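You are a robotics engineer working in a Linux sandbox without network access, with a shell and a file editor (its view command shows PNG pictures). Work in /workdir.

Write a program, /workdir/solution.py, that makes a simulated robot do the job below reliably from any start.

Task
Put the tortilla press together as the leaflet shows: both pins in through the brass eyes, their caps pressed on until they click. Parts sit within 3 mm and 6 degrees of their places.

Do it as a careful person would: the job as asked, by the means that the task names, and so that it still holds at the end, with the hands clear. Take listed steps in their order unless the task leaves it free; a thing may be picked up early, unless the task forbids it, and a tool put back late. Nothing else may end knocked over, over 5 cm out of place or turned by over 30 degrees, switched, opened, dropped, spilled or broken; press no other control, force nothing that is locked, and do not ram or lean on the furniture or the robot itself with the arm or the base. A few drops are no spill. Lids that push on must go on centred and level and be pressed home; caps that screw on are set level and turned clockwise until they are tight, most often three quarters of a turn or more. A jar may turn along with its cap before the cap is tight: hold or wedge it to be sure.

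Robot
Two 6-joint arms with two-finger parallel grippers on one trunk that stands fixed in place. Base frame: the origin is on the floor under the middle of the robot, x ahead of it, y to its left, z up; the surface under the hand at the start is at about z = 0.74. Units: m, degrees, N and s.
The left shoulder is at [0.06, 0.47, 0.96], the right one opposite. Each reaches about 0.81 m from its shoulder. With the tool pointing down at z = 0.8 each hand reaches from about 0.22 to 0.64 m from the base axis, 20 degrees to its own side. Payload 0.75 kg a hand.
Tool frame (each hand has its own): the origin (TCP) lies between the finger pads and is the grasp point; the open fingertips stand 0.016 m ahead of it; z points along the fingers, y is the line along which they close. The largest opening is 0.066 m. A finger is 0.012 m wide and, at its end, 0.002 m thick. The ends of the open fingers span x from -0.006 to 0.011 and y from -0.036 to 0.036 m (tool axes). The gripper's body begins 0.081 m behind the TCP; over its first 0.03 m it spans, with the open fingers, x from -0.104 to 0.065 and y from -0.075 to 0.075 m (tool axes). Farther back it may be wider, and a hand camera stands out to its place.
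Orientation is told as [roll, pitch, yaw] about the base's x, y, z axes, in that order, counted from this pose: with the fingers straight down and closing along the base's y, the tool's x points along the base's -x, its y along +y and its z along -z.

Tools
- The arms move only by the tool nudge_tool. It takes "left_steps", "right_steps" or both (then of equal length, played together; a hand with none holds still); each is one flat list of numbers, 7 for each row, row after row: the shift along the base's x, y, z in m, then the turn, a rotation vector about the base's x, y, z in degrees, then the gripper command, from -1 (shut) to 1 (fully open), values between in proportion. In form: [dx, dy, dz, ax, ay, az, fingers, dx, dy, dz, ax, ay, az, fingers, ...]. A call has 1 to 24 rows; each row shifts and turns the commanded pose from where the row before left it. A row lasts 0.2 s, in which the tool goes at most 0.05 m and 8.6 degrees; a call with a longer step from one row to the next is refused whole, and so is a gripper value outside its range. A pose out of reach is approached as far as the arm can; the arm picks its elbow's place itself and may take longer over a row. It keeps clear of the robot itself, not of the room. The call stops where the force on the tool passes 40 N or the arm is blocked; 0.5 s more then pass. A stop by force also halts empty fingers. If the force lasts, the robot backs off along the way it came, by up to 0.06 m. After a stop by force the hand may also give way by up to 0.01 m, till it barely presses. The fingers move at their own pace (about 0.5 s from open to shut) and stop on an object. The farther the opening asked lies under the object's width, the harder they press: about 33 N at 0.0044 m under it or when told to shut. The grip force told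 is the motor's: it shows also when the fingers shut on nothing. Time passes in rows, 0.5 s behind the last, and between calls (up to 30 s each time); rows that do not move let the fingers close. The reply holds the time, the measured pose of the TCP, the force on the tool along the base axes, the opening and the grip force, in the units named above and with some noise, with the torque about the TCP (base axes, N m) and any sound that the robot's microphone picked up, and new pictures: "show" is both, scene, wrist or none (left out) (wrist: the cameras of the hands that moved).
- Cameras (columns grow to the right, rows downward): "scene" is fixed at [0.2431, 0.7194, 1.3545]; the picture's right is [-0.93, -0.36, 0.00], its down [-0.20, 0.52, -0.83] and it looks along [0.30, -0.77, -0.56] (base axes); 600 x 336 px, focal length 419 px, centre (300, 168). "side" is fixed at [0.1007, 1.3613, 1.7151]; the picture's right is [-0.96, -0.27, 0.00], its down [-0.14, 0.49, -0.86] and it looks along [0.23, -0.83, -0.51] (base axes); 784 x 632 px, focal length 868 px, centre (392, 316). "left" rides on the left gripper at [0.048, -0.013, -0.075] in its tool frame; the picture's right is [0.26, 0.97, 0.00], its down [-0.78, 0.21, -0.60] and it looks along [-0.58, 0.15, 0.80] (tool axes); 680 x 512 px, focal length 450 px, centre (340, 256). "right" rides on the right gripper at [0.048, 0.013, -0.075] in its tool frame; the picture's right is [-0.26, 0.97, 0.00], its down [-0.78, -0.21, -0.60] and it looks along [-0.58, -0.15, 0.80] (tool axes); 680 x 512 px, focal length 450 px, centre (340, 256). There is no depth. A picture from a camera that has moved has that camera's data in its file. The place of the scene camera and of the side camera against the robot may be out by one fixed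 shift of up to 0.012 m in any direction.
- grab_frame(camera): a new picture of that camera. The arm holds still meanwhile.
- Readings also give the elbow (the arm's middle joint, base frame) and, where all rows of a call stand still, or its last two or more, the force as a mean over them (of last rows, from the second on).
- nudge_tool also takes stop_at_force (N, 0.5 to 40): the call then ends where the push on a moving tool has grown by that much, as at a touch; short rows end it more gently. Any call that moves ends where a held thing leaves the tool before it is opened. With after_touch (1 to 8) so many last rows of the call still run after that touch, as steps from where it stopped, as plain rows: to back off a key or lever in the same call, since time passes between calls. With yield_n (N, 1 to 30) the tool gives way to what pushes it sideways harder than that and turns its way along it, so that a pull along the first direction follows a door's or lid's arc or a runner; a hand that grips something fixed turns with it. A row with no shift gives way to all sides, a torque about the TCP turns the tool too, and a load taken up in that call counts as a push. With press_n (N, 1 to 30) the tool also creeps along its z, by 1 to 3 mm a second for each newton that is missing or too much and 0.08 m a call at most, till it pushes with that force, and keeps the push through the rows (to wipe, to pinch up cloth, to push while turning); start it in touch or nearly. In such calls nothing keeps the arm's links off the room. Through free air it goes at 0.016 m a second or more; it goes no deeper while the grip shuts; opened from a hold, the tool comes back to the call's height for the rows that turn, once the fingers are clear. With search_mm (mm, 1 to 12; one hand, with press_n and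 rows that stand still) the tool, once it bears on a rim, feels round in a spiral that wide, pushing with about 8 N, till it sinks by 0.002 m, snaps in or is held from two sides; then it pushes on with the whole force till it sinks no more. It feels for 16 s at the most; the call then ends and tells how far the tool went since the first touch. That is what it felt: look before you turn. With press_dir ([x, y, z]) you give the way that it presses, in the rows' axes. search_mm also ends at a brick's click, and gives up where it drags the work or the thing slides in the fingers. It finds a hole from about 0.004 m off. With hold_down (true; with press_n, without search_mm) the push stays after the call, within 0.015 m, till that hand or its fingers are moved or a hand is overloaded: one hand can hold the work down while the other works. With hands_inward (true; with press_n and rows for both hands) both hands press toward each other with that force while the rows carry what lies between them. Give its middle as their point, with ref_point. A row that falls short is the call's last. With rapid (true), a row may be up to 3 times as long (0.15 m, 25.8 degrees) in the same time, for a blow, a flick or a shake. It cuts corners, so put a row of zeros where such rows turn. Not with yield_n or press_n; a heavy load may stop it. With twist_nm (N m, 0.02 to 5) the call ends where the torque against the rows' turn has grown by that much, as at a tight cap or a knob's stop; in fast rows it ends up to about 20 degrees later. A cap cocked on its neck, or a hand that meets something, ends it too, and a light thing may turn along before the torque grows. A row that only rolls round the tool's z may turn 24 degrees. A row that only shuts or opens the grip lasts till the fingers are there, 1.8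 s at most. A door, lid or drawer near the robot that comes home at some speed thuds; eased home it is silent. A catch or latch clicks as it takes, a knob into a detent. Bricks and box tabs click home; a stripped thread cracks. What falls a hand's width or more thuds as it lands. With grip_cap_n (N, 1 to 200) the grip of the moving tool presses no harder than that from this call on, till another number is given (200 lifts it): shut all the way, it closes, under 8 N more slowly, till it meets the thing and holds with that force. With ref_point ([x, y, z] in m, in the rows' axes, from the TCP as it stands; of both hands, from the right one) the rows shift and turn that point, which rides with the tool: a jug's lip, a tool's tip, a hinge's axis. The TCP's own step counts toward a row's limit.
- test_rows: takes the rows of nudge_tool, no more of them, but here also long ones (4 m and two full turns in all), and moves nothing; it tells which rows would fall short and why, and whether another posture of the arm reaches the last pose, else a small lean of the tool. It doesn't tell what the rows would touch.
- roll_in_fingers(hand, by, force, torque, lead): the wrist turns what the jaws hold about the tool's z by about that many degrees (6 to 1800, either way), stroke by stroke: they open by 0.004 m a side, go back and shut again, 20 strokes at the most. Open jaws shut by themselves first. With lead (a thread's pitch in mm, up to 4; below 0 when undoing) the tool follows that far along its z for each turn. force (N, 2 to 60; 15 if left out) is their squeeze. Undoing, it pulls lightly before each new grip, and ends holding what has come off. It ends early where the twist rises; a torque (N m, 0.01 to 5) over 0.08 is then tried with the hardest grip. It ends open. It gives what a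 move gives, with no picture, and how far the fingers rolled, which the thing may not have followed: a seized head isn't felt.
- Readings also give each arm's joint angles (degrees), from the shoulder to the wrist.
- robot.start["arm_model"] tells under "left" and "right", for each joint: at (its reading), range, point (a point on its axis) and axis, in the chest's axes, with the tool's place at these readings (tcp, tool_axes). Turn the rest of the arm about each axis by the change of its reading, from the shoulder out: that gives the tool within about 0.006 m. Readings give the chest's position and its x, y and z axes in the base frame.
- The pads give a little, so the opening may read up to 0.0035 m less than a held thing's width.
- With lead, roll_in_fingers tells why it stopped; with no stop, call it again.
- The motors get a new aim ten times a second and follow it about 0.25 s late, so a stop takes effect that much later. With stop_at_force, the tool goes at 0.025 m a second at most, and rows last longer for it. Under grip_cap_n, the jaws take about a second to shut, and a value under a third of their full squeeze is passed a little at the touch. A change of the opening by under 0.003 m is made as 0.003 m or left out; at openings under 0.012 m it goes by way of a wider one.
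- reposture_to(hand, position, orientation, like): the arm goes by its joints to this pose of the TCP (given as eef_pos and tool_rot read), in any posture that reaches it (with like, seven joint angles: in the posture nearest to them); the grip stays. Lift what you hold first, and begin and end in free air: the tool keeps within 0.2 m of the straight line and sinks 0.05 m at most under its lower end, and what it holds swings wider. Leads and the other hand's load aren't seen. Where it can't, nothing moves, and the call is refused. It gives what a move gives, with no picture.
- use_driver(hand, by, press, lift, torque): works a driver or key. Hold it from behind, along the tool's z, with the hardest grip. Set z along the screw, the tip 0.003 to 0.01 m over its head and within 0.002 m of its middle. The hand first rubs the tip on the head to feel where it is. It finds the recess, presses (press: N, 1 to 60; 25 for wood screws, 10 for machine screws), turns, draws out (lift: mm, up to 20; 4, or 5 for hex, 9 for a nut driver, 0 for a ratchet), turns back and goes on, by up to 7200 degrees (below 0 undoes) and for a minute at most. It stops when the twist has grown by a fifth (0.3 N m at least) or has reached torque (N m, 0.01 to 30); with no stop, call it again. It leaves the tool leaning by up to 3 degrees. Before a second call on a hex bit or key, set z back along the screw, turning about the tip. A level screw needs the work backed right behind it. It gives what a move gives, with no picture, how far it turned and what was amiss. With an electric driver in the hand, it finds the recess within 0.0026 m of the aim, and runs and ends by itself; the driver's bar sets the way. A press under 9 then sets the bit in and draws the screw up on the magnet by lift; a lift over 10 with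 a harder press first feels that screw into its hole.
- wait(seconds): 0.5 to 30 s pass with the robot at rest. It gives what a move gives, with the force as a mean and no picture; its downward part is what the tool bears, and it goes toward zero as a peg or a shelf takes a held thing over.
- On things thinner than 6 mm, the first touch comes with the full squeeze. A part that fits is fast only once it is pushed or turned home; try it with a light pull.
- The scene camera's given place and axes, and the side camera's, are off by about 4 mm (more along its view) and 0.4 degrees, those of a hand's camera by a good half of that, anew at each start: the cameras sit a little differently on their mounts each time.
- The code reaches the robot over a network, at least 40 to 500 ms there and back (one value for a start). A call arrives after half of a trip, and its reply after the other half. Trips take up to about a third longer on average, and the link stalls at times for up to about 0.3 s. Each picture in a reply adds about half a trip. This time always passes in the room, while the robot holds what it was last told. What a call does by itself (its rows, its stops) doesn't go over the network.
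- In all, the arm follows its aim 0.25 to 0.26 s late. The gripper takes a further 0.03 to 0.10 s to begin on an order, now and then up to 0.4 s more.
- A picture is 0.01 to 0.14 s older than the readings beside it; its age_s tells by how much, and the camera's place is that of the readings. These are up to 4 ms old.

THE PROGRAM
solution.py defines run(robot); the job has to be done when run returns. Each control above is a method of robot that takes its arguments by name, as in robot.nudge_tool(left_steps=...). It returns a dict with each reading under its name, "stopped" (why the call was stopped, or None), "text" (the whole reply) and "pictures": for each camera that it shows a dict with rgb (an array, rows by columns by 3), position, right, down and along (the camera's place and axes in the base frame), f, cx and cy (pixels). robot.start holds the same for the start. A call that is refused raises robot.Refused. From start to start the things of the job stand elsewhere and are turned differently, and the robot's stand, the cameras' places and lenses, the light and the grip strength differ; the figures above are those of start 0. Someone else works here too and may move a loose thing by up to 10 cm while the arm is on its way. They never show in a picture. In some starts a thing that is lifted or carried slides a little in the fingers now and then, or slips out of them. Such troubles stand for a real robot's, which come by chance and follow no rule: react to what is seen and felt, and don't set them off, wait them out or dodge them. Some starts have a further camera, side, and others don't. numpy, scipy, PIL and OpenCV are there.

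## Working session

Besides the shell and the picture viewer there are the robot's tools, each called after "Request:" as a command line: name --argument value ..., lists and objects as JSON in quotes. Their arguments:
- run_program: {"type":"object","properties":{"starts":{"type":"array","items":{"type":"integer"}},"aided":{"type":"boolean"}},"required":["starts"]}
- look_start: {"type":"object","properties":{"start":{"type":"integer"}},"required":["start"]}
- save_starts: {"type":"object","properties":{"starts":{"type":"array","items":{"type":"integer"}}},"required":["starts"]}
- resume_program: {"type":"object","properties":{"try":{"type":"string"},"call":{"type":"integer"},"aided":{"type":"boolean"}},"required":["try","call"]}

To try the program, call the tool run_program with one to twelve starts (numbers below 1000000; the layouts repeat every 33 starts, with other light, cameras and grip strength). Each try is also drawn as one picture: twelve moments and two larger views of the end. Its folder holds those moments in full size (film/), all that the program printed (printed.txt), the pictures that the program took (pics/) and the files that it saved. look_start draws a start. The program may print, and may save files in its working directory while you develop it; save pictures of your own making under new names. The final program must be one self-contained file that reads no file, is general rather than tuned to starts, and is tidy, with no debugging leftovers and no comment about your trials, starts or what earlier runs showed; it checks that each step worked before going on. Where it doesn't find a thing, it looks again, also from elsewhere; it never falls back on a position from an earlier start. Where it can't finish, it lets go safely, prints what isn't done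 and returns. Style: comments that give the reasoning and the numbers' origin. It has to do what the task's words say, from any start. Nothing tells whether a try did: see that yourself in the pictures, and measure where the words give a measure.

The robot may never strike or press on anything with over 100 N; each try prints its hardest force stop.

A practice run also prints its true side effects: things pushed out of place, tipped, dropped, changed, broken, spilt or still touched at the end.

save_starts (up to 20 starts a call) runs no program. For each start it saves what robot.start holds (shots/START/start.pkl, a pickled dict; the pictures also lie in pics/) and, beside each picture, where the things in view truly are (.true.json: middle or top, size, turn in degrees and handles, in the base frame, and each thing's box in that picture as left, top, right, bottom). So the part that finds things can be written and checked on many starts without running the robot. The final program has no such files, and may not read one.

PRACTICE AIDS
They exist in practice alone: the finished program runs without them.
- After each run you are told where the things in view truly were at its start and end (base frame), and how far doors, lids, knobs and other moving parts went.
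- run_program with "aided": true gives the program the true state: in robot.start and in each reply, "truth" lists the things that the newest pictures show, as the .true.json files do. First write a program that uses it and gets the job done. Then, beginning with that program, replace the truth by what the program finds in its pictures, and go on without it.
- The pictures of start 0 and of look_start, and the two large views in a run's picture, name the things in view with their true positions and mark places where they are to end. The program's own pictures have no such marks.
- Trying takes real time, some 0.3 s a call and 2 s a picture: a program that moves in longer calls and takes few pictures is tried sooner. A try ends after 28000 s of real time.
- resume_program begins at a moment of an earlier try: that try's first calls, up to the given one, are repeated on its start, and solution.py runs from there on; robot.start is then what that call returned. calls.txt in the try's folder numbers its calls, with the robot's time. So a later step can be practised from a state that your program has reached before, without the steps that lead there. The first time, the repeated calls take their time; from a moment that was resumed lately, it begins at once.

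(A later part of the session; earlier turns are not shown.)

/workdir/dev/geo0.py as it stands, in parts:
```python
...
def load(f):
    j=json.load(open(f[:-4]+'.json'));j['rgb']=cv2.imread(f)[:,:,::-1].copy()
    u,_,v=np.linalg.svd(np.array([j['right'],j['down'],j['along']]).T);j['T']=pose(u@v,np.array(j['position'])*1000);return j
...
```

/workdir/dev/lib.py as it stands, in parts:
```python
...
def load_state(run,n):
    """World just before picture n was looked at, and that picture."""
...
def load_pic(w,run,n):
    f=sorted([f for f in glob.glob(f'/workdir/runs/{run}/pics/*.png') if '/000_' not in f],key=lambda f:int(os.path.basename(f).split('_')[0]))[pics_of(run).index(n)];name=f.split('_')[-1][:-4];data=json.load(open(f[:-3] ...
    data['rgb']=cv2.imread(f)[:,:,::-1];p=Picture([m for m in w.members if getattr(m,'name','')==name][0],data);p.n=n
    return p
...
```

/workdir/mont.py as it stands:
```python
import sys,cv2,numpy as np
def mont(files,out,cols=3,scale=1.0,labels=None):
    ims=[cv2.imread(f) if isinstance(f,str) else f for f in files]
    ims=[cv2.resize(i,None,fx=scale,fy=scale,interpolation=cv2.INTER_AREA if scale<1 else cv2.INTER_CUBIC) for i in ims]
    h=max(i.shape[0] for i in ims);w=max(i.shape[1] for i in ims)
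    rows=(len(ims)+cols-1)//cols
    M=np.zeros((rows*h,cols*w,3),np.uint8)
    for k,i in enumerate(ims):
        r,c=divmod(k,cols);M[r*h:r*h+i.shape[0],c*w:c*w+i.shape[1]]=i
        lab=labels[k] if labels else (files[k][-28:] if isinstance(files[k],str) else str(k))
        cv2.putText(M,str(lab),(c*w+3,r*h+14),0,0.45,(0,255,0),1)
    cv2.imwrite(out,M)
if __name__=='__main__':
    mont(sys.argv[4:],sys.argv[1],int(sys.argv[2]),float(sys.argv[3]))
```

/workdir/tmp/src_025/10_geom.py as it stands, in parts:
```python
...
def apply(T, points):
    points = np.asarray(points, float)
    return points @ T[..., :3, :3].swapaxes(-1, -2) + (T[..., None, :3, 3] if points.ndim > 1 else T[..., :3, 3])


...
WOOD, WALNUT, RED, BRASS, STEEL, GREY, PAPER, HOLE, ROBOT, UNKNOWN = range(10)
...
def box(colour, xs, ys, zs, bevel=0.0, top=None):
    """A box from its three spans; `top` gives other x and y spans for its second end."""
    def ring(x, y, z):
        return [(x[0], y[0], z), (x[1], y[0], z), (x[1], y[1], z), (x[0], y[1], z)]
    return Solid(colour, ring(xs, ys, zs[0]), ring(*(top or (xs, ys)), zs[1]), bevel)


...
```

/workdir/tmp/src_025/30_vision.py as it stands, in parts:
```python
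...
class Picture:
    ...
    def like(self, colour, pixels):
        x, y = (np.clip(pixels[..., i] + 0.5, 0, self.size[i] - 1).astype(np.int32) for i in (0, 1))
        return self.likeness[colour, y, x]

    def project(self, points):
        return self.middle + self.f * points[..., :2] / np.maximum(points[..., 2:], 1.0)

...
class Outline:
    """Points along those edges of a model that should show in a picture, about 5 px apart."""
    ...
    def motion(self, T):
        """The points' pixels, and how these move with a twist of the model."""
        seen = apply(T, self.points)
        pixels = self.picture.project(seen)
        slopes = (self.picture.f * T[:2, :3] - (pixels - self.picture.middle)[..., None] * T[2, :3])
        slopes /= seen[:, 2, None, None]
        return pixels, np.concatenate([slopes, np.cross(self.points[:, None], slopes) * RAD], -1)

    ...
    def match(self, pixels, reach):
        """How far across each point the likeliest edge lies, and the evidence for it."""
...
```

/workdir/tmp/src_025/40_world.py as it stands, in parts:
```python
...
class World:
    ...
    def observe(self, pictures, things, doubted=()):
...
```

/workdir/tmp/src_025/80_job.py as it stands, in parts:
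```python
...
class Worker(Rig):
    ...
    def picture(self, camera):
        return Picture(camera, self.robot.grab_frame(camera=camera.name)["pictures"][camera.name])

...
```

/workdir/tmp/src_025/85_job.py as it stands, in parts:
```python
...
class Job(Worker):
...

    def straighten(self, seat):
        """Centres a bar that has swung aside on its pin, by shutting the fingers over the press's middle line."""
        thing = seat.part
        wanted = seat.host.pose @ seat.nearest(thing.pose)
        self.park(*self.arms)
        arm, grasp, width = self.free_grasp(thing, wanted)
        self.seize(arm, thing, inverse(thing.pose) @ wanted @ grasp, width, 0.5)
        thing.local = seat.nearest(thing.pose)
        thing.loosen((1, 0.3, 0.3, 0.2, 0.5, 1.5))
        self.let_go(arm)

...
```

Request:
run_program --starts '[207,199]'

```text
start 207: the program ran to its end; ended at 1075 s after 554 calls; force stops 0; side effects: none; picture: runs/026_start207/film.png
truly, at the start (base frame, m): press base middle [0.575, 0.036, 0.805], turned -74.0 degrees; top plate middle [0.595, 0.307, 0.772], turned 4.0 degrees; brass wear block middle [0.629, -0.279, 0.766], turned -164.0 degrees; walnut lever middle [0.397, 0.01, 0.765], turned -177.0 degrees; red-headed pivot pin middle [0.58, -0.248, 0.762], turned 172.0 degrees; red-headed pivot pin middle [0.505, -0.248, 0.762], turned 172.0 degrees; red pin cap middle [0.435, 0.285, 0.762], turned 175.0 degrees; red pin cap middle [0.435, 0.195, 0.762], turned 175.0 degrees; grey prep board middle [0.555, 0.015, 0.752], turned -90.0 degrees
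truly, at the end (base frame, m): press base middle [0.446, 0.011, 0.804], turned -89.0 degrees; top plate middle [0.46, 0.01, 0.795], turned -89.0 degrees; brass wear block middle [0.494, 0.011, 0.818], turned -89.0 degrees; walnut lever middle [0.464, 0.012, 0.844], turned -89.0 degrees; red-headed pivot pin middle [0.548, 0.009, 0.805], turned -178.0 degrees; red-headed pivot pin middle [0.345, 0.005, 0.842], turned -179.0 degrees; red pin cap middle [0.344, 0.05, 0.842], turned 2.0 degrees; red pin cap middle [0.547, 0.055, 0.805], turned -179.0 degrees
truly, parts that move: brown carton right bottom flap turns from 90 (shut) to 0 (open) degrees: -0 at the start, -0 to -0 on the way, -0 at the end; brown carton right wall turns from 90 (shut) to 0 (open) degrees: 2 at the start, 2 to 2 on the way, 2 at the end; brown carton back wall turns from 90 (shut) to 0 (open) degrees: 178 at the start, 178 to 178 on the way, 178 at the end; brown carton back top flap turns from 90 (shut) to 0 (open) degrees: 0 at the start, 0 to 0 on the way, 0 at the end; brown carton back bottom flap turns from 90 (shut) to 0 (open) degrees: 0 at the start, 0 to 0 on the way, 0 at the end
Trouble: stopped in row 9 (right hand): the held thing left the tool; the commanded pose is now the measured one.
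The press is assembled.

start 199: the program ran to its end; ended at 918 s after 486 calls; force stops 0; side effects: none; picture: runs/026_start199/film.png
truly, at the start (base frame, m): press base middle [0.523, 0.011, 0.805], turned -91.0 degrees; top plate middle [0.55, 0.272, 0.772], turned 91.0 degrees; brass wear block middle [0.614, -0.314, 0.766], turned 175.0 degrees; walnut lever middle [0.441, -0.119, 0.765], turned -97.0 degrees; red-headed pivot pin middle [0.518, -0.251, 0.762], turned 171.0 degrees; red-headed pivot pin middle [0.443, -0.25, 0.762], turned 171.0 degrees; red pin cap middle [0.384, 0.284, 0.762], turned 173.0 degrees; red pin cap middle [0.382, 0.194, 0.762], turned 173.0 degrees; grey prep board middle [0.498, 0.012, 0.752], turned -91.0 degrees
truly, at the end (base frame, m): press base middle [0.413, 0.006, 0.804], turned -90.0 degrees; top plate middle [0.429, 0.006, 0.796], turned -91.0 degrees; brass wear block middle [0.464, 0.006, 0.818], turned 90.0 degrees; walnut lever middle [0.431, 0.006, 0.844], turned -90.0 degrees; red-headed pivot pin middle [0.516, 0.002, 0.805], turned -180.0 degrees; red-headed pivot pin middle [0.313, 0.002, 0.842], turned -179.0 degrees; red pin cap middle [0.313, 0.047, 0.842], turned -1.0 degrees; red pin cap middle [0.516, 0.047, 0.805], turned -180.0 degrees; brown carton right bottom flap middle [0.415, 0.69, 0.744], turned to -0.0 degrees (shut 90.0, open 0.0); red tape gun middle [0.574, 0.519, 0.769], turned 10.0 degrees
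truly, parts that move: brown carton right bottom flap turns from 90 (shut) to 0 (open) degrees: -0 at the start, -0 to -0 on the way, -0 at the end; brown carton right wall turns from 90 (shut) to 0 (open) degrees: 2 at the start, 2 to 2 on the way, 2 at the end; brown carton back bottom flap turns from 90 (shut) to 0 (open) degrees: 0 at the start, 0 to 0 on the way, 0 at the end; brown carton back wall turns from 90 (shut) to 0 (open) degrees: 178 at the start, 178 to 178 on the way, 178 at the end; brown carton back top flap turns from 90 (shut) to 0 (open) degrees: 0 at the start, 0 to 0 on the way, 0 at the end
The press is assembled.
```

```bash
cd /workdir && diff -r src tmp/src_025 && echo same; ls runs | tail -4; grep -n "TROUBLE\|fit_bar\|plan\|find lever\|seize\|put_down" runs/026_start207/trace.txt | cut -c1-170 | tail -40
```

```text
same
025_start208
025_start209
026_start199
026_start207
11:   5     find lever True [389.1  10.3 764.9] 3 [-0.  0.  1.] [(84, 12), (70, 67)]
34:  19     find lever True [392.9  10.3 765.1] -177 [-0.  0.  1.] [(83, 209)]
35:  19    plan 24 right z [-0.   0.4 -0.9] x [-0.1  0.9  0.4] place (array([ 418.4, -227.1,  763.8]), 29)
37:  21    seize right lever [  0. 155.   4.]
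47:  31     TROUBLE stopped in row 9 (right hand): the held thing left the tool; the commanded pose is now the measured one
56:  37     find lever True [402.4   3.5 765. ] -176 [ 0. -0.  1.] [(82, 66), (80, 18)]
59:  39     find lever True [402.4   3.8 765. ] -176 [-0. -0.  1.] []
62:  41     find lever True [402.3   4.3 764.9] -176 [-0. -0.  1.] []
65:  44     find lever True [403.    4.1 765. ] -176 [-0. -0.  1.] []
68:  46     find lever True [402.9   4.5 765. ] -176 [-0.  0.  1.] []
75:  51     find lever True [402.6   5.  764.7] -176 [0. 0. 1.] [(85, 197), (82, 160)]
76:  51    plan 24 right z [-0.   0.4 -0.9] x [-0.1  0.9  0.4] place (array([ 419.1, -226.4,  764.1]), 29)
78:  52    seize right lever [  0. 155.   4.]
88:  62   put_down right [ 478. -329.  764.]
100:  74   seize right base [  29. -104.   87.] 35.0
129: 101    fit_bar top plate plate
134: 103       plan 24 left z [-0.  0. -1.] x [ 0.1 -1.  -0. ] place (array([551.8, 212.6, 771.9]), 179)
136: 104       seize left plate [  0. -94.  34.]
146: 114      put_down left [552. 124. 752.]
164: 132       plan 24 left z [ 0.  -0.4 -0.9] x [-0.   0.9 -0.4] place None
166: 132       seize left plate [  0. -98.  37.]
232: 195       plan 20 right z [ 0.   0.6 -0.8] x [-0.  -0.8 -0.6] place None
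234: 196       seize right pin [ 3. -0. 11.]
299: 251       plan 20 left z [ 0.  -0.7 -0.7] x [-0.   0.7 -0.7] place None
301: 252       seize left cap [-4.  0. 10.]
316: 266      seize right pin [ 3. -0. 11.]
380: 315       plan 40 right z [ 0.5  0.1 -0.9] x [-0.8 -0.2 -0.5] place None
382: 316       seize right block [-2.  0. 21.]
431: 364    fit_bar lever lever
436: 366        find lever True [ 417.4 -225.8  766.9] 29 [ 0. -0.  1.] [(82, 217)]
437: 366       plan 24 right z [-0.2  0.4 -0.9] x [-0.4  0.8  0.5] place None
439: 368       seize right lever [  0. 111.   3.]
505: 430       plan 20 right z [ 0.   0.5 -0.8] x [-0.  -0.8 -0.5] place None
507: 431       seize right pin [ 3. -0. 11.]
584: 497       plan 20 left z [ 0.  -0.7 -0.7] x [ 0.   0.7 -0.7] place None
586: 498       seize left cap [-4.  0. 10.]
597: 508      seize right pin [ 3. -0. 11.]
```

```bash
cd /workdir && ls runs/025_start199/pics | grep png | tr '\n' ' ' | cut -c1-3000; cat runs/025_start207/pics/424_right.json; cat runs/025_start207/pics/418_right.json; cat dev/lib.py
```

```text
000_left.png 000_right.png 000_scene.png 000_side.png 005_scene.png 006_side.png 010_right.png 013_right.png 019_left.png 021_left.png 024_right.png 028_right.png 032_right.png 037_right.png 039_right.png 060_left.png 062_left.png 088_left.png 091_left.png 093_left.png 095_left.png 100_left.png 105_left.png 106_right.png 108_left.png 109_right.png 116_left.png 117_right.png 131_left.png 132_right.png 142_left.png 143_right.png 152_left.png 153_right.png 155_right.png 161_right.png 163_right.png 168_right.png 170_right.png 173_right.png 186_right.png 194_right.png 202_right.png 211_right.png 215_right.png 217_left.png 221_left.png 227_left.png 232_left.png 234_right.png 239_right.png 245_left.png 252_left.png 264_left.png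 279_right.png 281_right.png 285_right.png 287_right.png 292_right.png 298_right.png 299_left.png 305_right.png 306_left.png 318_right.png 319_left.png 329_right.png 330_left.png 334_right.png 337_right.png 341_right.png 349_right.png 351_right.png 364_scene.png 365_side.png 368_right.png 370_right.png 374_left.png 376_left.png 378_left.png 383_right.png 386_right.png 396_right.png 400_right.png 401_left.png 403_right.png 404_left.png 412_right.png 413_left.png 421_right.png 422_left.png 434_right.png 435_left.png 437_right.png 438_left.png 440_right.png 456_scene.png 457_side.png 460_right.png 462_right.png 466_left.png 468_left.png 470_left.png 475_right.png 477_right.png 482_right.png 484_right.png 495_scene.png 496_side.png 499_right.png 501_right.png 505_left.png 507_left.png 509_right.png 512_right.png 517_right.png 521_right.png 524_right.png 525_left.png 533_right.png 534_left.png 541_right.png 542_left.png 555_right.png 556_left.png 564_right.png 565_left.png 567_right.png 570_right.png 573_right.png 577_right.png 580_right.png 588_right.png 594_right.png 602_right.png 610_right.png 619_right.png 623_right.png 625_left.png 628_left.png 633_left.png 637_left.png 639_right.png 641_right.png 647_left.png 651_left.png 664_left.png 681_right.png 684_left.png 686_right.png 690_left.png 698_left.png 713_right.png 716_left.png 718_left.png 
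{"position": [0.4664, -0.1701, 0.9098], "right": [0.3362, 0.9387, -0.0773], "down": [0.9152, -0.3061, 0.2621], "along": [0.2224, -0.1588, -0.9619], "f": 449.9, "cx": 340.0, "cy": 256.0, "age_s": 0.021}{"position": [0.4496, -0.3453, 0.9927], "right": [-0.856, -0.3751, -0.3557], "down": [-0.516, 0.6642, 0.541], "along": [0.0333, 0.6467, -0.762], "f": 449.9, "cx": 340.0, "cy": 256.0, "age_s": 0.052}import sys,pickle,json,glob,time,os
sys.path[:0]=['/workdir','/workdir/dev']
from mont import mont
for _f in sorted(glob.glob('/workdir/src/[1-8]*.py')): exec(compile(open(_f).read(),_f,'exec'))
np.set_printoptions(suppress=True,linewidth=200,precision=2)
def truth_of(s):
    th={}
    for f in glob.glob(f'/workdir/shots/{s%33}/pics/*.true.json'):
        for t in json.load(open(f))['things']: th[t['name'],tuple(t['centre'])]=t
    return list(th.values())
def truepose(t):
    n=t['name'];c=np.array(t['centre'])*1e3;z0=t['foot_top_z'][0]*1e3;Y=turn('z',t['yaw'])
    if n=='press base': return 'base',shift(c[0],c[1],z0)@Y
    if n=='top plate': return 'plate',shift(c[0],c[1],z0)@Y@shift(y=88)
    if n=='walnut lever': return 'lever',shift(*c)@Y@shift(y=-118.5)
    if n=='brass wear block': return 'block',shift(*c)@Y@turn('y',t['tilt'])@shift(z=-2)
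    if n=='red-headed pivot pin': return 'pin',shift(*c)@turn('z',t['yaw']-172-90)@shift(37)
    if n=='red pin cap': return 'cap',shift(*c)@turn('z',t['yaw']-175-90)
    if n=='grey prep board': return 'board',shift(c[0],c[1],740)@Y
    if n=='press leaflet': return 'leaflet',shift(c[0],c[1],740)@Y
    return None,None
def err_of(th,truth):
    c=[T for k,T in map(truepose,truth) if k==th.kind]
    if not c: return None
    T=min(c,key=lambda T:length(apply(T,th.middle)-apply(th.pose,th.middle)))
    ax={'pin':0,'cap':0,'block':2}.get(th.kind,1)
    return apply(th.pose,th.middle)-apply(T,th.middle),angle_between(T[:3,ax],th.pose[:3,ax])
def draw(world,pic,z=1,g=.7):
    im=cv2.resize((255*(np.clip(pic.rgb[:,:,::-1],0,255)/255.)**g).astype(np.uint8),None,fx=z,fy=z,interpolation=cv2.INTER_CUBIC)
    back=inverse(pic.camera.pose);B=[(s,back@T) for s,T in world.bodies()+[(a.fingers[:2],a.tool.pose) for a in world.arms]]
    for i,(S,T) in enumerate(B):
        o=Outline(pic,S,T,B[:i]+B[i+1:])
        for p in pic.project(apply(T,o.points)): cv2.circle(im,tuple((((p+.5)*z-.5)*8).round().astype(int)),6,(0,255,0) if i%2 else (255,255,0),-1,cv2.LINE_AA,3)
    return im
def load_state(run,n):
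    """World just before picture n was looked at, and that picture."""
    d=pickle.load(open(f'/workdir/runs/{run}/w{n:03d}.pkl','rb'));w=World()
    for m in d['members'][len(w.members):]:
        cls=Linkage if 'errors' in m else Camera if 'grey' in m else Frame
        o=cls.__new__(cls);o.world=w;w.members.append(o)
    res=lambda v:w.members[v[1]] if isinstance(v,tuple) and v[0]=='M' else v
    for o,m in zip(w.members,d['members']): vars(o).update({k:res(v) for k,v in m.items()})
    for m in d['arms']:
        a=Arm.__new__(Arm);a.world=w;vars(a).update({k:res(v) for k,v in m.items()});w.arms.append(a)
    w.covariance=d['cov']
    for t in w.things:
        if len(t.votes)!=len(t.lookalikes): t.votes=np.zeros(1)
    return w,load_pic(w,run,n)
def load_pic(w,run,n):
    f=sorted([f for f in glob.glob(f'/workdir/runs/{run}/pics/*.png') if '/000_' not in f],key=lambda f:int(os.path.basename(f).split('_')[0]))[pics_of(run).index(n)];name=f.split('_')[-1][:-4];data=json.load(open(f[:-3]+'json'))
    data['rgb']=cv2.imread(f)[:,:,::-1];p=Picture([m for m in w.members if getattr(m,'name','')==name][0],data);p.n=n
    return p
def pics_of(run): return sorted(int(os.path.basename(f)[1:-4]) for f in glob.glob(f'/workdir/runs/{run}/w*.pkl'))
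def zoom(fit,size=400,box=None):
    pic=fit.picture;o=Outline(pic,fit.solids,fit.pose,fit.others,spacing=4);px,_=o.motion(fit.pose);off,ev=o.match(px,1.5);g=ev*np.exp(-(off/1.6)**2)
    c=(px.min(0)+px.max(0))/2;z=size/((px.max(0)-px.min(0)).max()+14)
    if box: c=np.array(box[:2]);z=size/box[2]
    M=np.array([[z,0,size/2-z*c[0]],[0,z,size/2-z*c[1]]]);im=cv2.warpAffine((255*(np.clip(pic.rgb[:,:,::-1],0,255)/255)**.65).astype(np.uint8),M,(size,size),flags=cv2.INTER_CUBIC)
    for p,e in zip(px,g): cv2.circle(im,tuple((M@np.r_[p,1]*8).round().astype(int)),10,(int(255*(1-e)),int(255*e),0),-1,cv2.LINE_AA,3)
    return im
```

```bash
cd /workdir && python3 - <<'E'
import cv2
from mont import mont
ns='337_right 341_right 349_right 351_right 378_left 383_right 396_right 400_right 401_left 412_right 413_left 421_right 422_left 434_right 435_left 437_right 438_left 440_right 470_left 475_right 477_right 482_right 484_right 509_right 521_right'.split()
mont([cv2.resize(cv2.imread(f'runs/025_start199/pics/{n}.png'),(680,512)) for n in ns],'tmp/m1.png',5,0.5,ns)
E
```

```text
(no output)
```

View /workdir/tmp/m1.png

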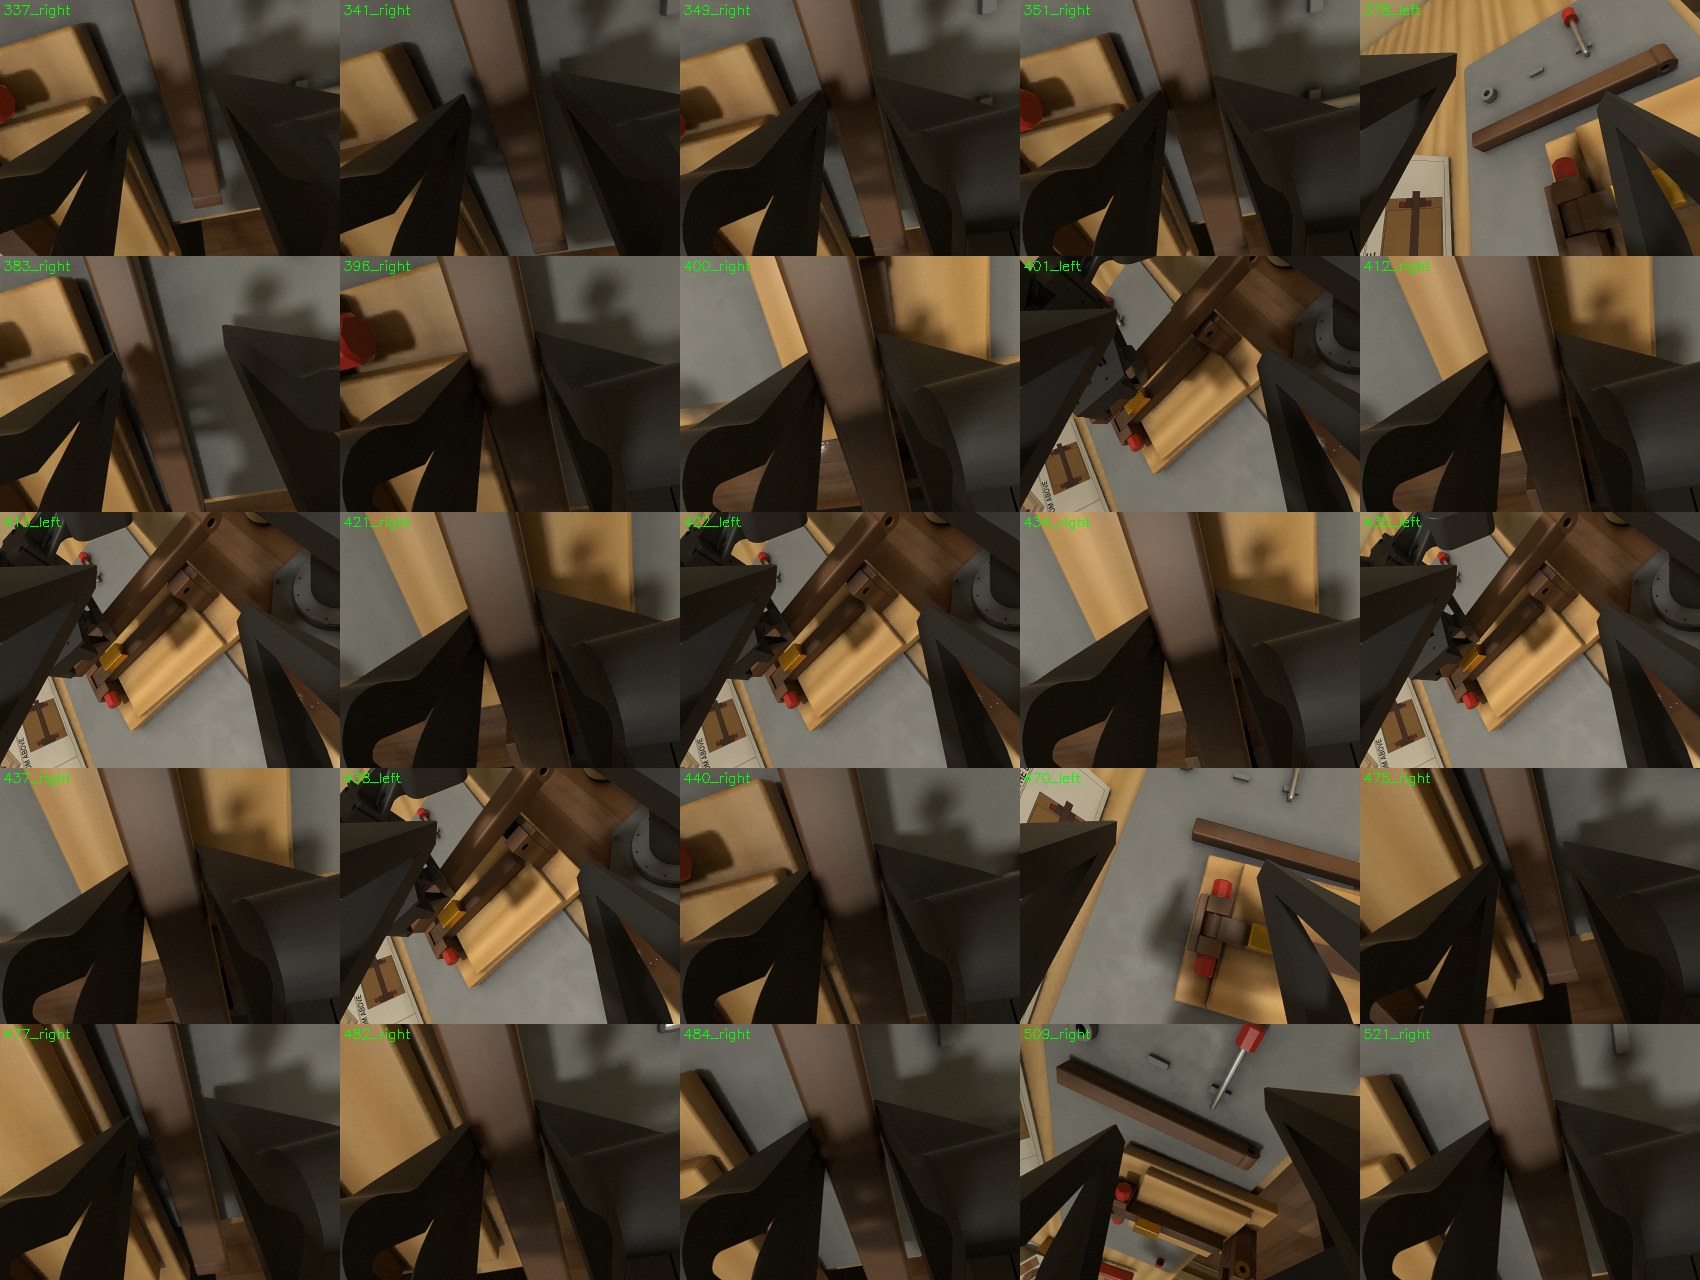

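```bash
cd /workdir && cat > dev/t_rail.py <<'E'
from lib import *
import re
RAIL={'lever':box(WALNUT,(-12,12),(-140,380),(-13,13),3.2),'plate':box(WALNUT,(-12,12),(-300,135),(16,40),1.2)}
out=[]
for run in sorted(glob.glob('/workdir/runs/'+sys.argv[1]+'_start*')):
    run=os.path.basename(run);ctx=[]
    for line in open(f'/workdir/runs/{run}/trace.txt'):
        m=re.match(r' *(\d+) ( *)(\S+)(.*)',line)
        if not m: continue
        d=len(m[2])
        if m[3] in('seize','pick','enter','put_down','confirm','inspect','fit_bar','survey','review','fetch','present','straighten'): ctx=[c for c in ctx if c[0]<d]+[(d,m[3],m[4])]
        if m[3]!='seen': continue
        ctx=[c for c in ctx if c[0]<d-1]
        if not ctx or ctx[-1][1] in('review','survey'): continue
        ns=eval(m[4][:m[4].index(']')+1])
        w,p=load_state(run,ns[-1]);pics=[load_pic(w,run,n) for n in ns]
        for t in (w.lever,w.plate):
            if t.kind[:3]+':' not in line or isinstance(t.parent,Thing) or not t.known: continue
            if not any(t.kind in c[2] for c in ctx) and not t.parent: continue
            w.observe(pics,[w.base,w.plate,t],[t])
            for f in t.fits:
                if f.size<10: continue
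                o=Outline(f.picture,[RAIL[t.kind]],f.pose,f.others)
                if not len(o.points): continue
                px=o.motion(f.pose)[0];off,ev=o.match(px,3)
                mid=RAIL[t.kind].centre
                ins=f.picture.project(apply(f.pose,(o.points-mid)*(.5,1,.5)+mid))
                out.append(dict(run=run,n=f.picture.n,ns=ns,kind=t.kind,ctx=ctx[-1][1],own=any(a.camera is f.picture.camera and a.held is t for a in w.arms),q=f.quality,size=f.size,pts=o.points,w=o.weights,off=off,ev=ev,like=f.picture.like(WALNUT,ins),px=px))
    print(run,len(out),flush=True)
pickle.dump(out,open(f'/workdir/tmp/rail_{sys.argv[2]}.pkl','wb'))
E
cd dev && export OMP_NUM_THREADS=1 && (timeout 560 python3 t_rail.py '02[46]' a > ../tmp/ra.txt 2>&1 & timeout 560 python3 t_rail.py '023' b > ../tmp/rb.txt 2>&1; wait); tail -3 ../tmp/ra.txt ../tmp/rb.txt 2>/dev/null || (tail -n3 ../tmp/ra.txt; tail -n3 ../tmp/rb.txt)
```

```text
    w,p=load_state(run,ns[-1]);pics=[load_pic(w,run,n) for n in ns]
                       ~~^^^^
IndexError: list index out of range
    w,p=load_state(run,ns[-1]);pics=[load_pic(w,run,n) for n in ns]
                       ~~^^^^
IndexError: list index out of range
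```

```bash
cd /workdir/dev && sed -i 's/^        w,p=load_state(run,ns\[-1\])/        if not ns: continue\n&/' t_rail.py && export OMP_NUM_THREADS=1 && (timeout 560 python3 t_rail.py '02[46]' a > ../tmp/ra.txt 2>&1 & timeout 560 python3 t_rail.py '023' b > ../tmp/rb.txt 2>&1; wait); tail -n3 ../tmp/ra.txt; tail -n3 ../tmp/rb.txt
```

```text
024_start194 398
026_start199 427
026_start207 464
023_start163 283
023_start164 313
023_start166 338
```

```bash
cd /workdir/dev && cat > t_rail2.py <<'E'
import pickle,numpy as np,sys
D=pickle.load(open('../tmp/rail_a.pkl','rb'))+pickle.load(open('../tmp/rail_b.pkl','rb'))
ENDS={'lever':(-8,250),'plate':(-178,6)}
def prof(d,bar,k):
    v=d['ev']*np.exp(-(d['off']/2.5)**2)-bar-k*(1-d['like'])
    b=((d['pts'][:,1]+310)//10).astype(int);W=np.bincount(b,d['w'],75)
    return np.bincount(b,d['w']*v,75)/(W+1),W
ys=np.arange(75)*10-305
S=np.arange(-120,121,10)
def slide(d,true,bar,k):
    p,W=prof(d,bar,k);lo,hi=ENDS[d['kind']]
    s=S+true
    sc=((ys>lo+s[:,None])&(ys<hi+s[:,None]))@p-0.002*abs(S)
    return S[sc.argmax()],sc.max()-sc[12]
if __name__=='__main__':
  for kind in ENDS:
    for bar,k in((.3,0),(.25,.3),(.2,.5),(.3,.5),(.35,.5)):
        G=[d for d in D if d['kind']==kind and d['q']>.34]
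        g=np.array([slide(d,0,bar,k)[1] for d in G])
        print(kind,bar,k,len(G),'false gains top',np.sort(g)[::-1][:10].round(1))
        for name,sel in(('seize',lambda d:d['ctx']=='seize'),('own',lambda d:d['own']),('watch',lambda d:d['ctx']=='enter' and not d['own']),('inspect',lambda d:d['ctx']=='inspect')):
            H=[d for d in G if sel(d)]
            print('    ',name,len(H),' '.join('%d:%.2f/%.2f'%(t,np.mean([slide(d,t,bar,k)[1]>.8 for d in H]),np.mean([slide(d,t,bar,k)[1]>1.3 for d in H])) for t in(-80,-40,40,80)))
E
python3 t_rail2.py
```

```text
lever 0.3 0 364 false gains top [1.6 1.5 1.  1.  0.9 0.9 0.9 0.9 0.8 0.8]
     seize 78 -80:0.35/0.28 -40:0.28/0.23 40:0.67/0.62 80:0.86/0.79
     own 170 -80:0.21/0.18 -40:0.09/0.08 40:0.16/0.11 80:0.71/0.39
     watch 96 -80:0.84/0.59 -40:0.33/0.18 40:0.86/0.40 80:0.99/0.93
     inspect 0 -80:nan/nan -40:nan/nan 40:nan/nan 80:nan/nan
lever 0.25 0.3 364 false gains top [1.7 1.6 1.  0.9 0.9 0.9 0.8 0.8 0.7 0.7]
     seize 78 -80:0.41/0.40 -40:0.35/0.28 40:0.74/0.63 80:0.87/0.86
     own 170 -80:0.24/0.20 -40:0.11/0.08 40:0.17/0.12 80:0.74/0.46
     watch 96 -80:0.89/0.78 -40:0.72/0.49 40:0.94/0.53 80:0.99/0.94
     inspect 0 -80:nan/nan -40:nan/nan 40:nan/nan 80:nan/nan
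lever 0.2 0.5 364 false gains top [1.9 1.7 1.3 1.  1.  1.  0.9 0.8 0.8 0.7]
     seize 78 -80:0.45/0.40 -40:0.44/0.33 40:0.74/0.69 80:0.90/0.87
     own 170 -80:0.24/0.21 -40:0.11/0.08 40:0.19/0.14 80:0.75/0.52
     watch 96 -80:0.88/0.79 -40:0.74/0.62 40:0.98/0.62 80:0.99/0.97
     inspect 0 -80:nan/nan -40:nan/nan 40:nan/nan 80:nan/nan
lever 0.3 0.5 364 false gains top [1.5 1.2 0.8 0.7 0.7 0.6 0.6 0.5 0.5 0.5]
     seize 78 -80:0.49/0.42 -40:0.46/0.36 40:0.74/0.71 80:0.91/0.88
     own 170 -80:0.26/0.24 -40:0.11/0.09 40:0.16/0.11 80:0.71/0.39
     watch 96 -80:0.96/0.88 -40:0.83/0.69 40:0.84/0.35 80:0.99/0.93
     inspect 0 -80:nan/nan -40:nan/nan 40:nan/nan 80:nan/nan
lever 0.35 0.5 364 false gains top [1.3 1.  0.7 0.6 0.6 0.5 0.4 0.4 0.4 0.4]
     seize 78 -80:0.49/0.42 -40:0.47/0.37 40:0.73/0.65 80:0.94/0.88
     own 170 -80:0.27/0.24 -40:0.11/0.08 40:0.15/0.08 80:0.66/0.35
     watch 96 -80:0.98/0.95 -40:0.86/0.72 40:0.80/0.20 80:0.98/0.92
     inspect 0 -80:nan/nan -40:nan/nan 40:nan/nan 80:nan/nan
plate 0.3 0 437 false gains top [1.7 1.7 1.6 1.4 1.3 1.3 1.3 1.3 1.3 1.3]
     seize 82 -80:0.99/0.98 -40:0.79/0.77 40:0.33/0.22 80:1.00/1.00
     own 185 -80:0.91/0.84 -40:0.68/0.55 40:0.44/0.26 80:1.00/1.00
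     watch 106 -80:1.00/1.00 -40:0.98/0.58 40:0.66/0.00 80:0.94/0.92
     inspect 38 -80:1.00/1.00 -40:1.00/1.00 40:1.00/0.97 80:1.00/1.00
plate 0.25 0.3 437 false gains top [1.6 1.5 1.5 1.5 1.4 1.4 1.4 1.3 1.3 1.2]
     seize 82 -80:1.00/0.99 -40:0.83/0.79 40:0.44/0.32 80:1.00/1.00
     own 185 -80:0.92/0.85 -40:0.70/0.57 40:0.47/0.34 80:1.00/1.00
     watch 106 -80:1.00/1.00 -40:0.99/0.76 40:0.91/0.86 80:0.95/0.91
     inspect 38 -80:1.00/1.00 -40:1.00/1.00 40:1.00/1.00 80:1.00/1.00
plate 0.2 0.5 437 false gains top [1.6 1.5 1.5 1.5 1.5 1.5 1.5 1.5 1.4 1.2]
     seize 82 -80:1.00/1.00 -40:0.93/0.83 40:0.54/0.38 80:1.00/1.00
     own 185 -80:0.92/0.88 -40:0.73/0.63 40:0.54/0.37 80:1.00/1.00
     watch 106 -80:1.00/1.00 -40:1.00/0.90 40:0.91/0.89 80:0.93/0.91
     inspect 38 -80:1.00/1.00 -40:1.00/1.00 40:1.00/1.00 80:1.00/1.00
plate 0.3 0.5 437 false gains top [1.4 1.3 1.3 1.3 1.2 1.2 1.2 1.2 1.2 1. ]
     seize 82 -80:1.00/1.00 -40:0.95/0.83 40:0.65/0.41 80:1.00/1.00
     own 185 -80:0.92/0.86 -40:0.68/0.54 40:0.55/0.35 80:1.00/1.00
     watch 106 -80:1.00/0.99 -40:0.98/0.57 40:0.95/0.91 80:0.99/0.95
     inspect 38 -80:1.00/1.00 -40:1.00/1.00 40:1.00/1.00 80:1.00/1.00
plate 0.35 0.5 437 false gains top [1.3 1.2 1.2 1.2 1.1 1.1 1.1 1.1 1.  0.9]
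     seize 82 -80:1.00/1.00 -40:0.96/0.87 40:0.77/0.44 80:1.00/1.00
     own 185 -80:0.92/0.85 -40:0.67/0.43 40:0.56/0.31 80:1.00/1.00
     watch 106 -80:1.00/0.98 -40:0.92/0.34 40:0.97/0.91 80:1.00/0.98
     inspect 38 -80:1.00/1.00 -40:1.00/0.92 40:1.00/0.95 80:1.00/1.00
numpy/_core/fromnumeric.py:3860: RuntimeWarning: Mean of empty slice.
  return _methods._mean(a, axis=axis, dtype=dtype,
numpy/_core/_methods.py:144: RuntimeWarning: invalid value encountered in scalar divide
  ret = ret.dtype.type(ret / rcount)
```

```bash
cd /workdir/dev && python3 - <<'E'
from t_rail2 import *
for kind in ENDS:
    G=sorted([d for d in D if d['kind']==kind and d['q']>.2],key=lambda d:-slide(d,0,.3,.5)[1])[:12]
    for d in G:
        p,W=prof(d,.3,.5);i=np.nonzero(W)[0]
        print(kind,d['run'],d['n'],d['ctx'],d['own'],'q%.2f'%d['q'],'%d %.1f'%slide(d,0,.3,.5),'y0',ys[i[0]],' '.join('%d'%round(10*v) for v in p[i[0]:i[-1]+1]))
E
```

```text
lever 024_start169 28 pick True q0.80 -50 1.5 y0 -55 1 3 3 4 5 5 5 5 4 5 5 5 5 3 4 6 5 4 4 5 5 4 3
lever 024_start171 415 enter True q0.78 -70 1.2 y0 -135 -8 -5 -4 -4 -1 0 3 2 1 4 0 2 3 4 3 4 2 2 1 1 2 3 4 4 3 5 4 4 5 5 5
lever 023_start154 396 seize False q0.76 -20 0.8 y0 -25 3 5 4 5 5 5 4 2 1 3 4 5 5 5 5 5 5 5 -1
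lever 024_start169 371 seize False q0.85 -20 0.7 y0 -35 -1 2 5 5 6 6 4 4 4 4 5 5 5 6 6 6 6 6 6 5
lever 024_start175 322 seize False q0.83 -20 0.7 y0 -25 3 4 5 4 1 5 5 5 5 5 4 4 5 5 5 6 6 6 5
lever 024_start171 49 pick True q0.79 40 0.6 y0 65 5 5 5 5 5 5 3 3 3 3 4 4 4 4 5 3 5 3 3 3 2 1 2 0 0 0 0 0 -1 2 -3 -2
lever 024_start171 402 pick True q0.71 -70 0.6 y0 -135 -5 -2 -2 0 0 0 3 -1 1 1 1 1 3 2 3 2 3 2 4 6 5 4 4 5 5 4 5 3 3 6 6 3
lever 026_start199 337 fit_bar False q0.77 -90 0.5 y0 -115 -2 -1 1 2 2 2 2 2 -2 -1 -1 1 2 2 0 1 1 3 5 5 5 4 4 2
lever 023_start163 31 put_down True q0.81 30 0.5 y0 65 3 6 5 6 5 4 3 5 4 3 3 3 5 5 5 5 5 5 5 4 1 1 0 -1 -1 2 -1 -4 -4 -5 -5 -7
lever 023_start163 29 pick True q0.73 30 0.5 y0 65 4 5 6 5 3 1 2 5 5 5 4 5 4 4 5 4 3 4 5 3 2 1 -1 -1 -2 2 -1 -3 -5 -5 -5 -8
lever 024_start169 30 put_down True q0.82 -30 0.5 y0 -55 -1 -1 0 2 3 4 5 5 5 5 5 5 5 5 5 5 6 1 5 6 6 6 4
lever 023_start166 278 seize False q0.86 -20 0.4 y0 -25 1 4 5 5 5 4 5 5 5 5 6 6 6 6 6 6 6 5 6
plate 023_start155 85 enter True q0.88 30 1.4 y0 -145 5 6 6 6 4 5 5 5 5 5 4 4 5 5 5 6 5 5 4
plate 023_start155 81 pick True q0.82 30 1.3 y0 -145 5 6 5 5 4 5 5 5 6 5 5 5 5 6 4 5 5 5 3
plate 023_start155 88 enter True q0.88 30 1.3 y0 -145 5 6 6 6 4 5 5 6 5 5 5 4 4 5 5 6 5 5 3
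plate 023_start155 93 enter True q0.85 30 1.3 y0 -145 4 6 6 6 4 5 4 6 6 5 4 5 4 3 1 2 5 5 3
plate 024_start167 47 put_down True q0.81 40 1.2 y0 -135 6 6 6 4 0 4 5 5 5 4 4 4 5 5 5 5 4 4 0 -5 -4
plate 026_start207 117 put_down True q0.82 30 1.2 y0 -145 6 6 5 5 5 5 5 5 4 4 4 4 4 5 5 3 4 4 4 3 -1 -1
plate 023_start162 28 put_down True q0.78 40 1.2 y0 -135 6 5 5 3 0 5 5 5 4 3 4 4 5 5 3 3 5 5 0 -5 -5 -5
plate 024_start167 45 pick True q0.81 40 1.2 y0 -135 6 6 6 4 0 4 5 4 5 3 5 4 5 5 5 4 5 3 0 -5 -4
plate 024_start191 44 put_down True q0.83 30 1.2 y0 -145 3 6 6 6 4 -1 5 5 6 5 4 4 4 5 5 3 4 5 3 -1 -5 -6
plate 023_start159 77 seize False q0.88 30 1.0 y0 -135 5 6 5 4 5 5 5 5 5 5 5 5 4 5 4 4 3 4 -2 -2 -1 0 -3 -3 -3 -4 -4 -7
plate 026_start199 81 pick True q0.79 -30 1.0 y0 -225 -5 -4 3 6 2 6 6 6 6 6 6 6 -1 1 5 6 6
plate 024_start173 79 pick True q0.82 -30 1.0 y0 -225 -6 -5 3 6 2 6 6 6 6 6 6 6 5 5 6 6 6
```

```bash
cd /workdir/dev && python3 - <<'E'
from t_rail2 import *
import cv2,sys;sys.path.insert(0,'..')
from mont import mont
ims=[];L=[]
for r,n in(('024_start169',28),('024_start171',415),('023_start154',396),('024_start169',371),('024_start175',322),('026_start199',337),('023_start155',85),('026_start199',81),('023_start159',77)):
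    d=[d for d in D if d['run']==r and d['n']==n][0];im=cv2.imread(f'../runs/{r}/o{n:03d}.jpg')
    lo,hi=ENDS[d['kind']]
    for p,y,e in zip(d['px'],d['pts'][:,1],d['ev']):
        if not lo<y<hi: cv2.circle(im,tuple(p.round().astype(int)),2,(0,int(255*e),255),-1)
    ims.append(im);L.append(r[-3:]+' %d'%n)
mont(ims,'../tmp/m1.png',3,.8,L)
E
```

```text
(no output)
```

View /workdir/tmp/m1.png

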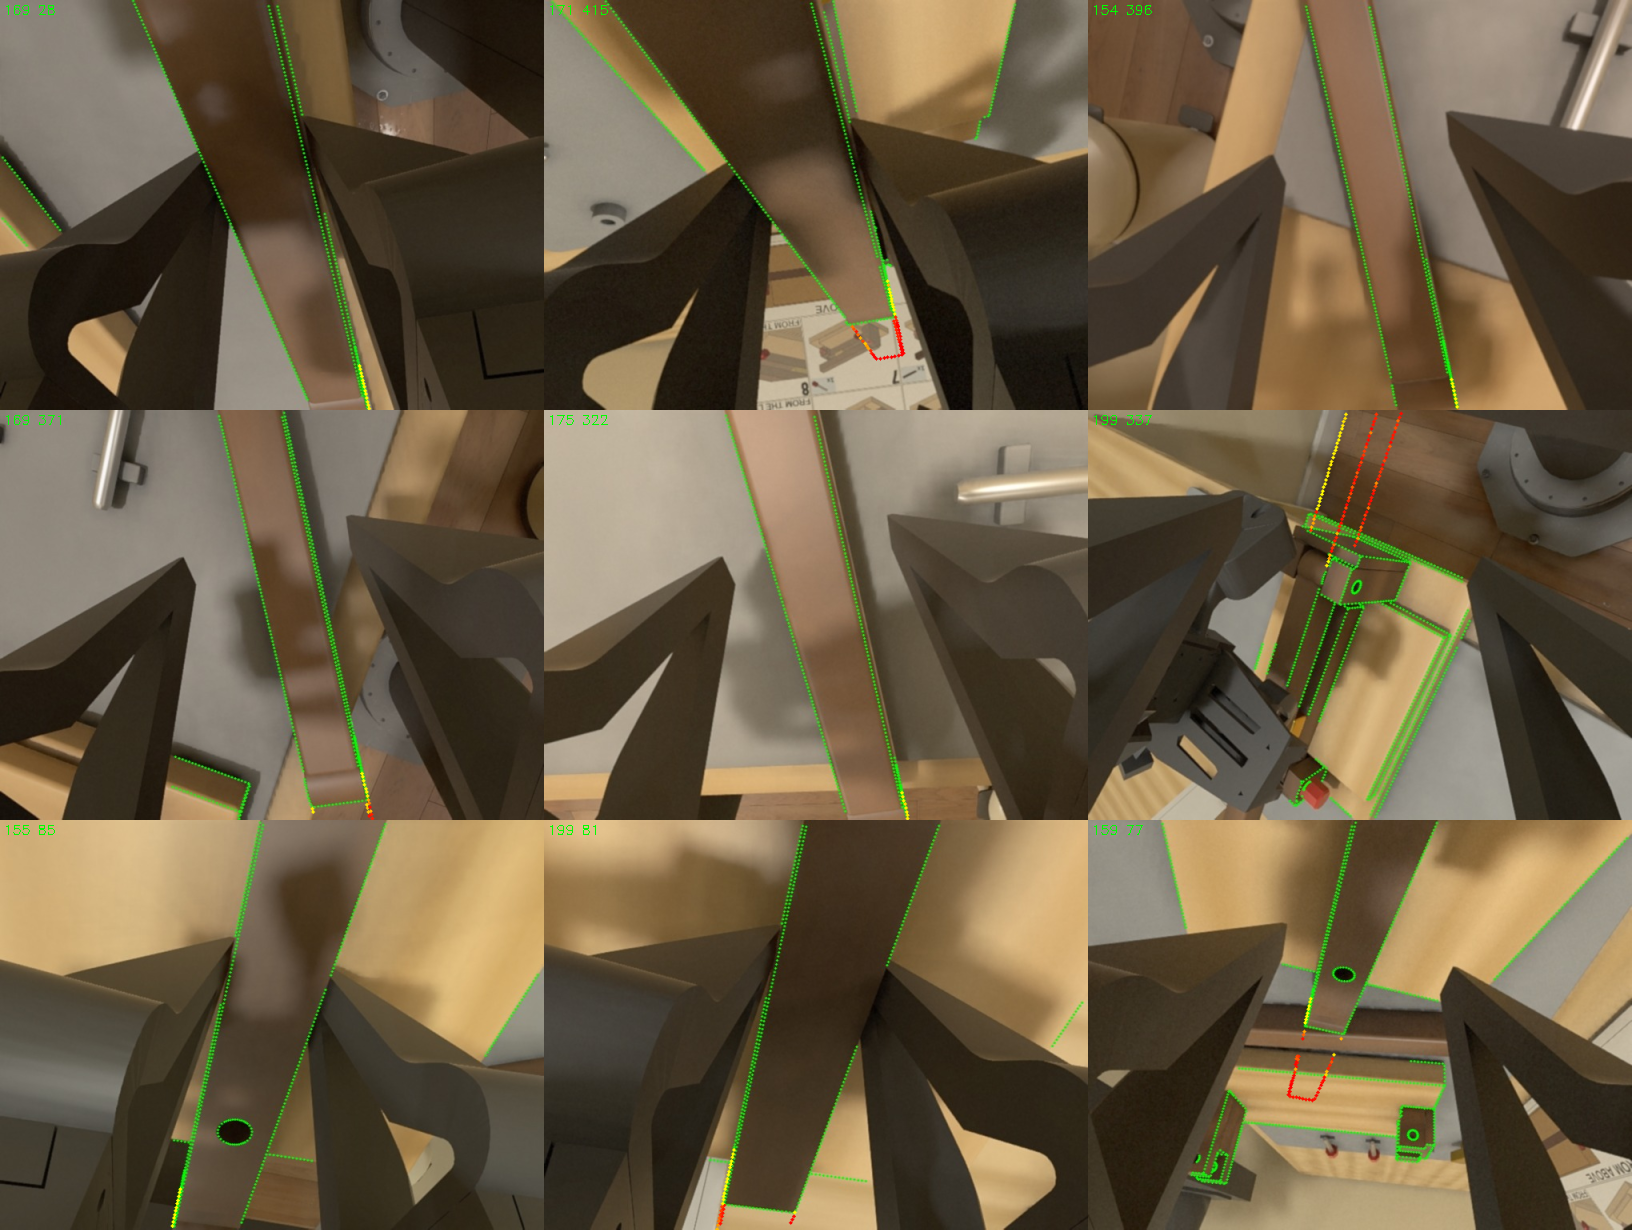

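```bash
cd /workdir/dev && sed -i "s/,px=px))/,px=px,eye=inverse(f.pose)[:3,3],mid=mid))/" t_rail.py && export OMP_NUM_THREADS=1 && (timeout 560 python3 t_rail.py '02[46]' a > ../tmp/ra.txt 2>&1 & timeout 560 python3 t_rail.py '02[23]' b > ../tmp/rb.txt 2>&1; wait); tail -n1 ../tmp/ra.txt; tail -n1 ../tmp/rb.txt
```

```text
026_start207 464
023_start166 708
```

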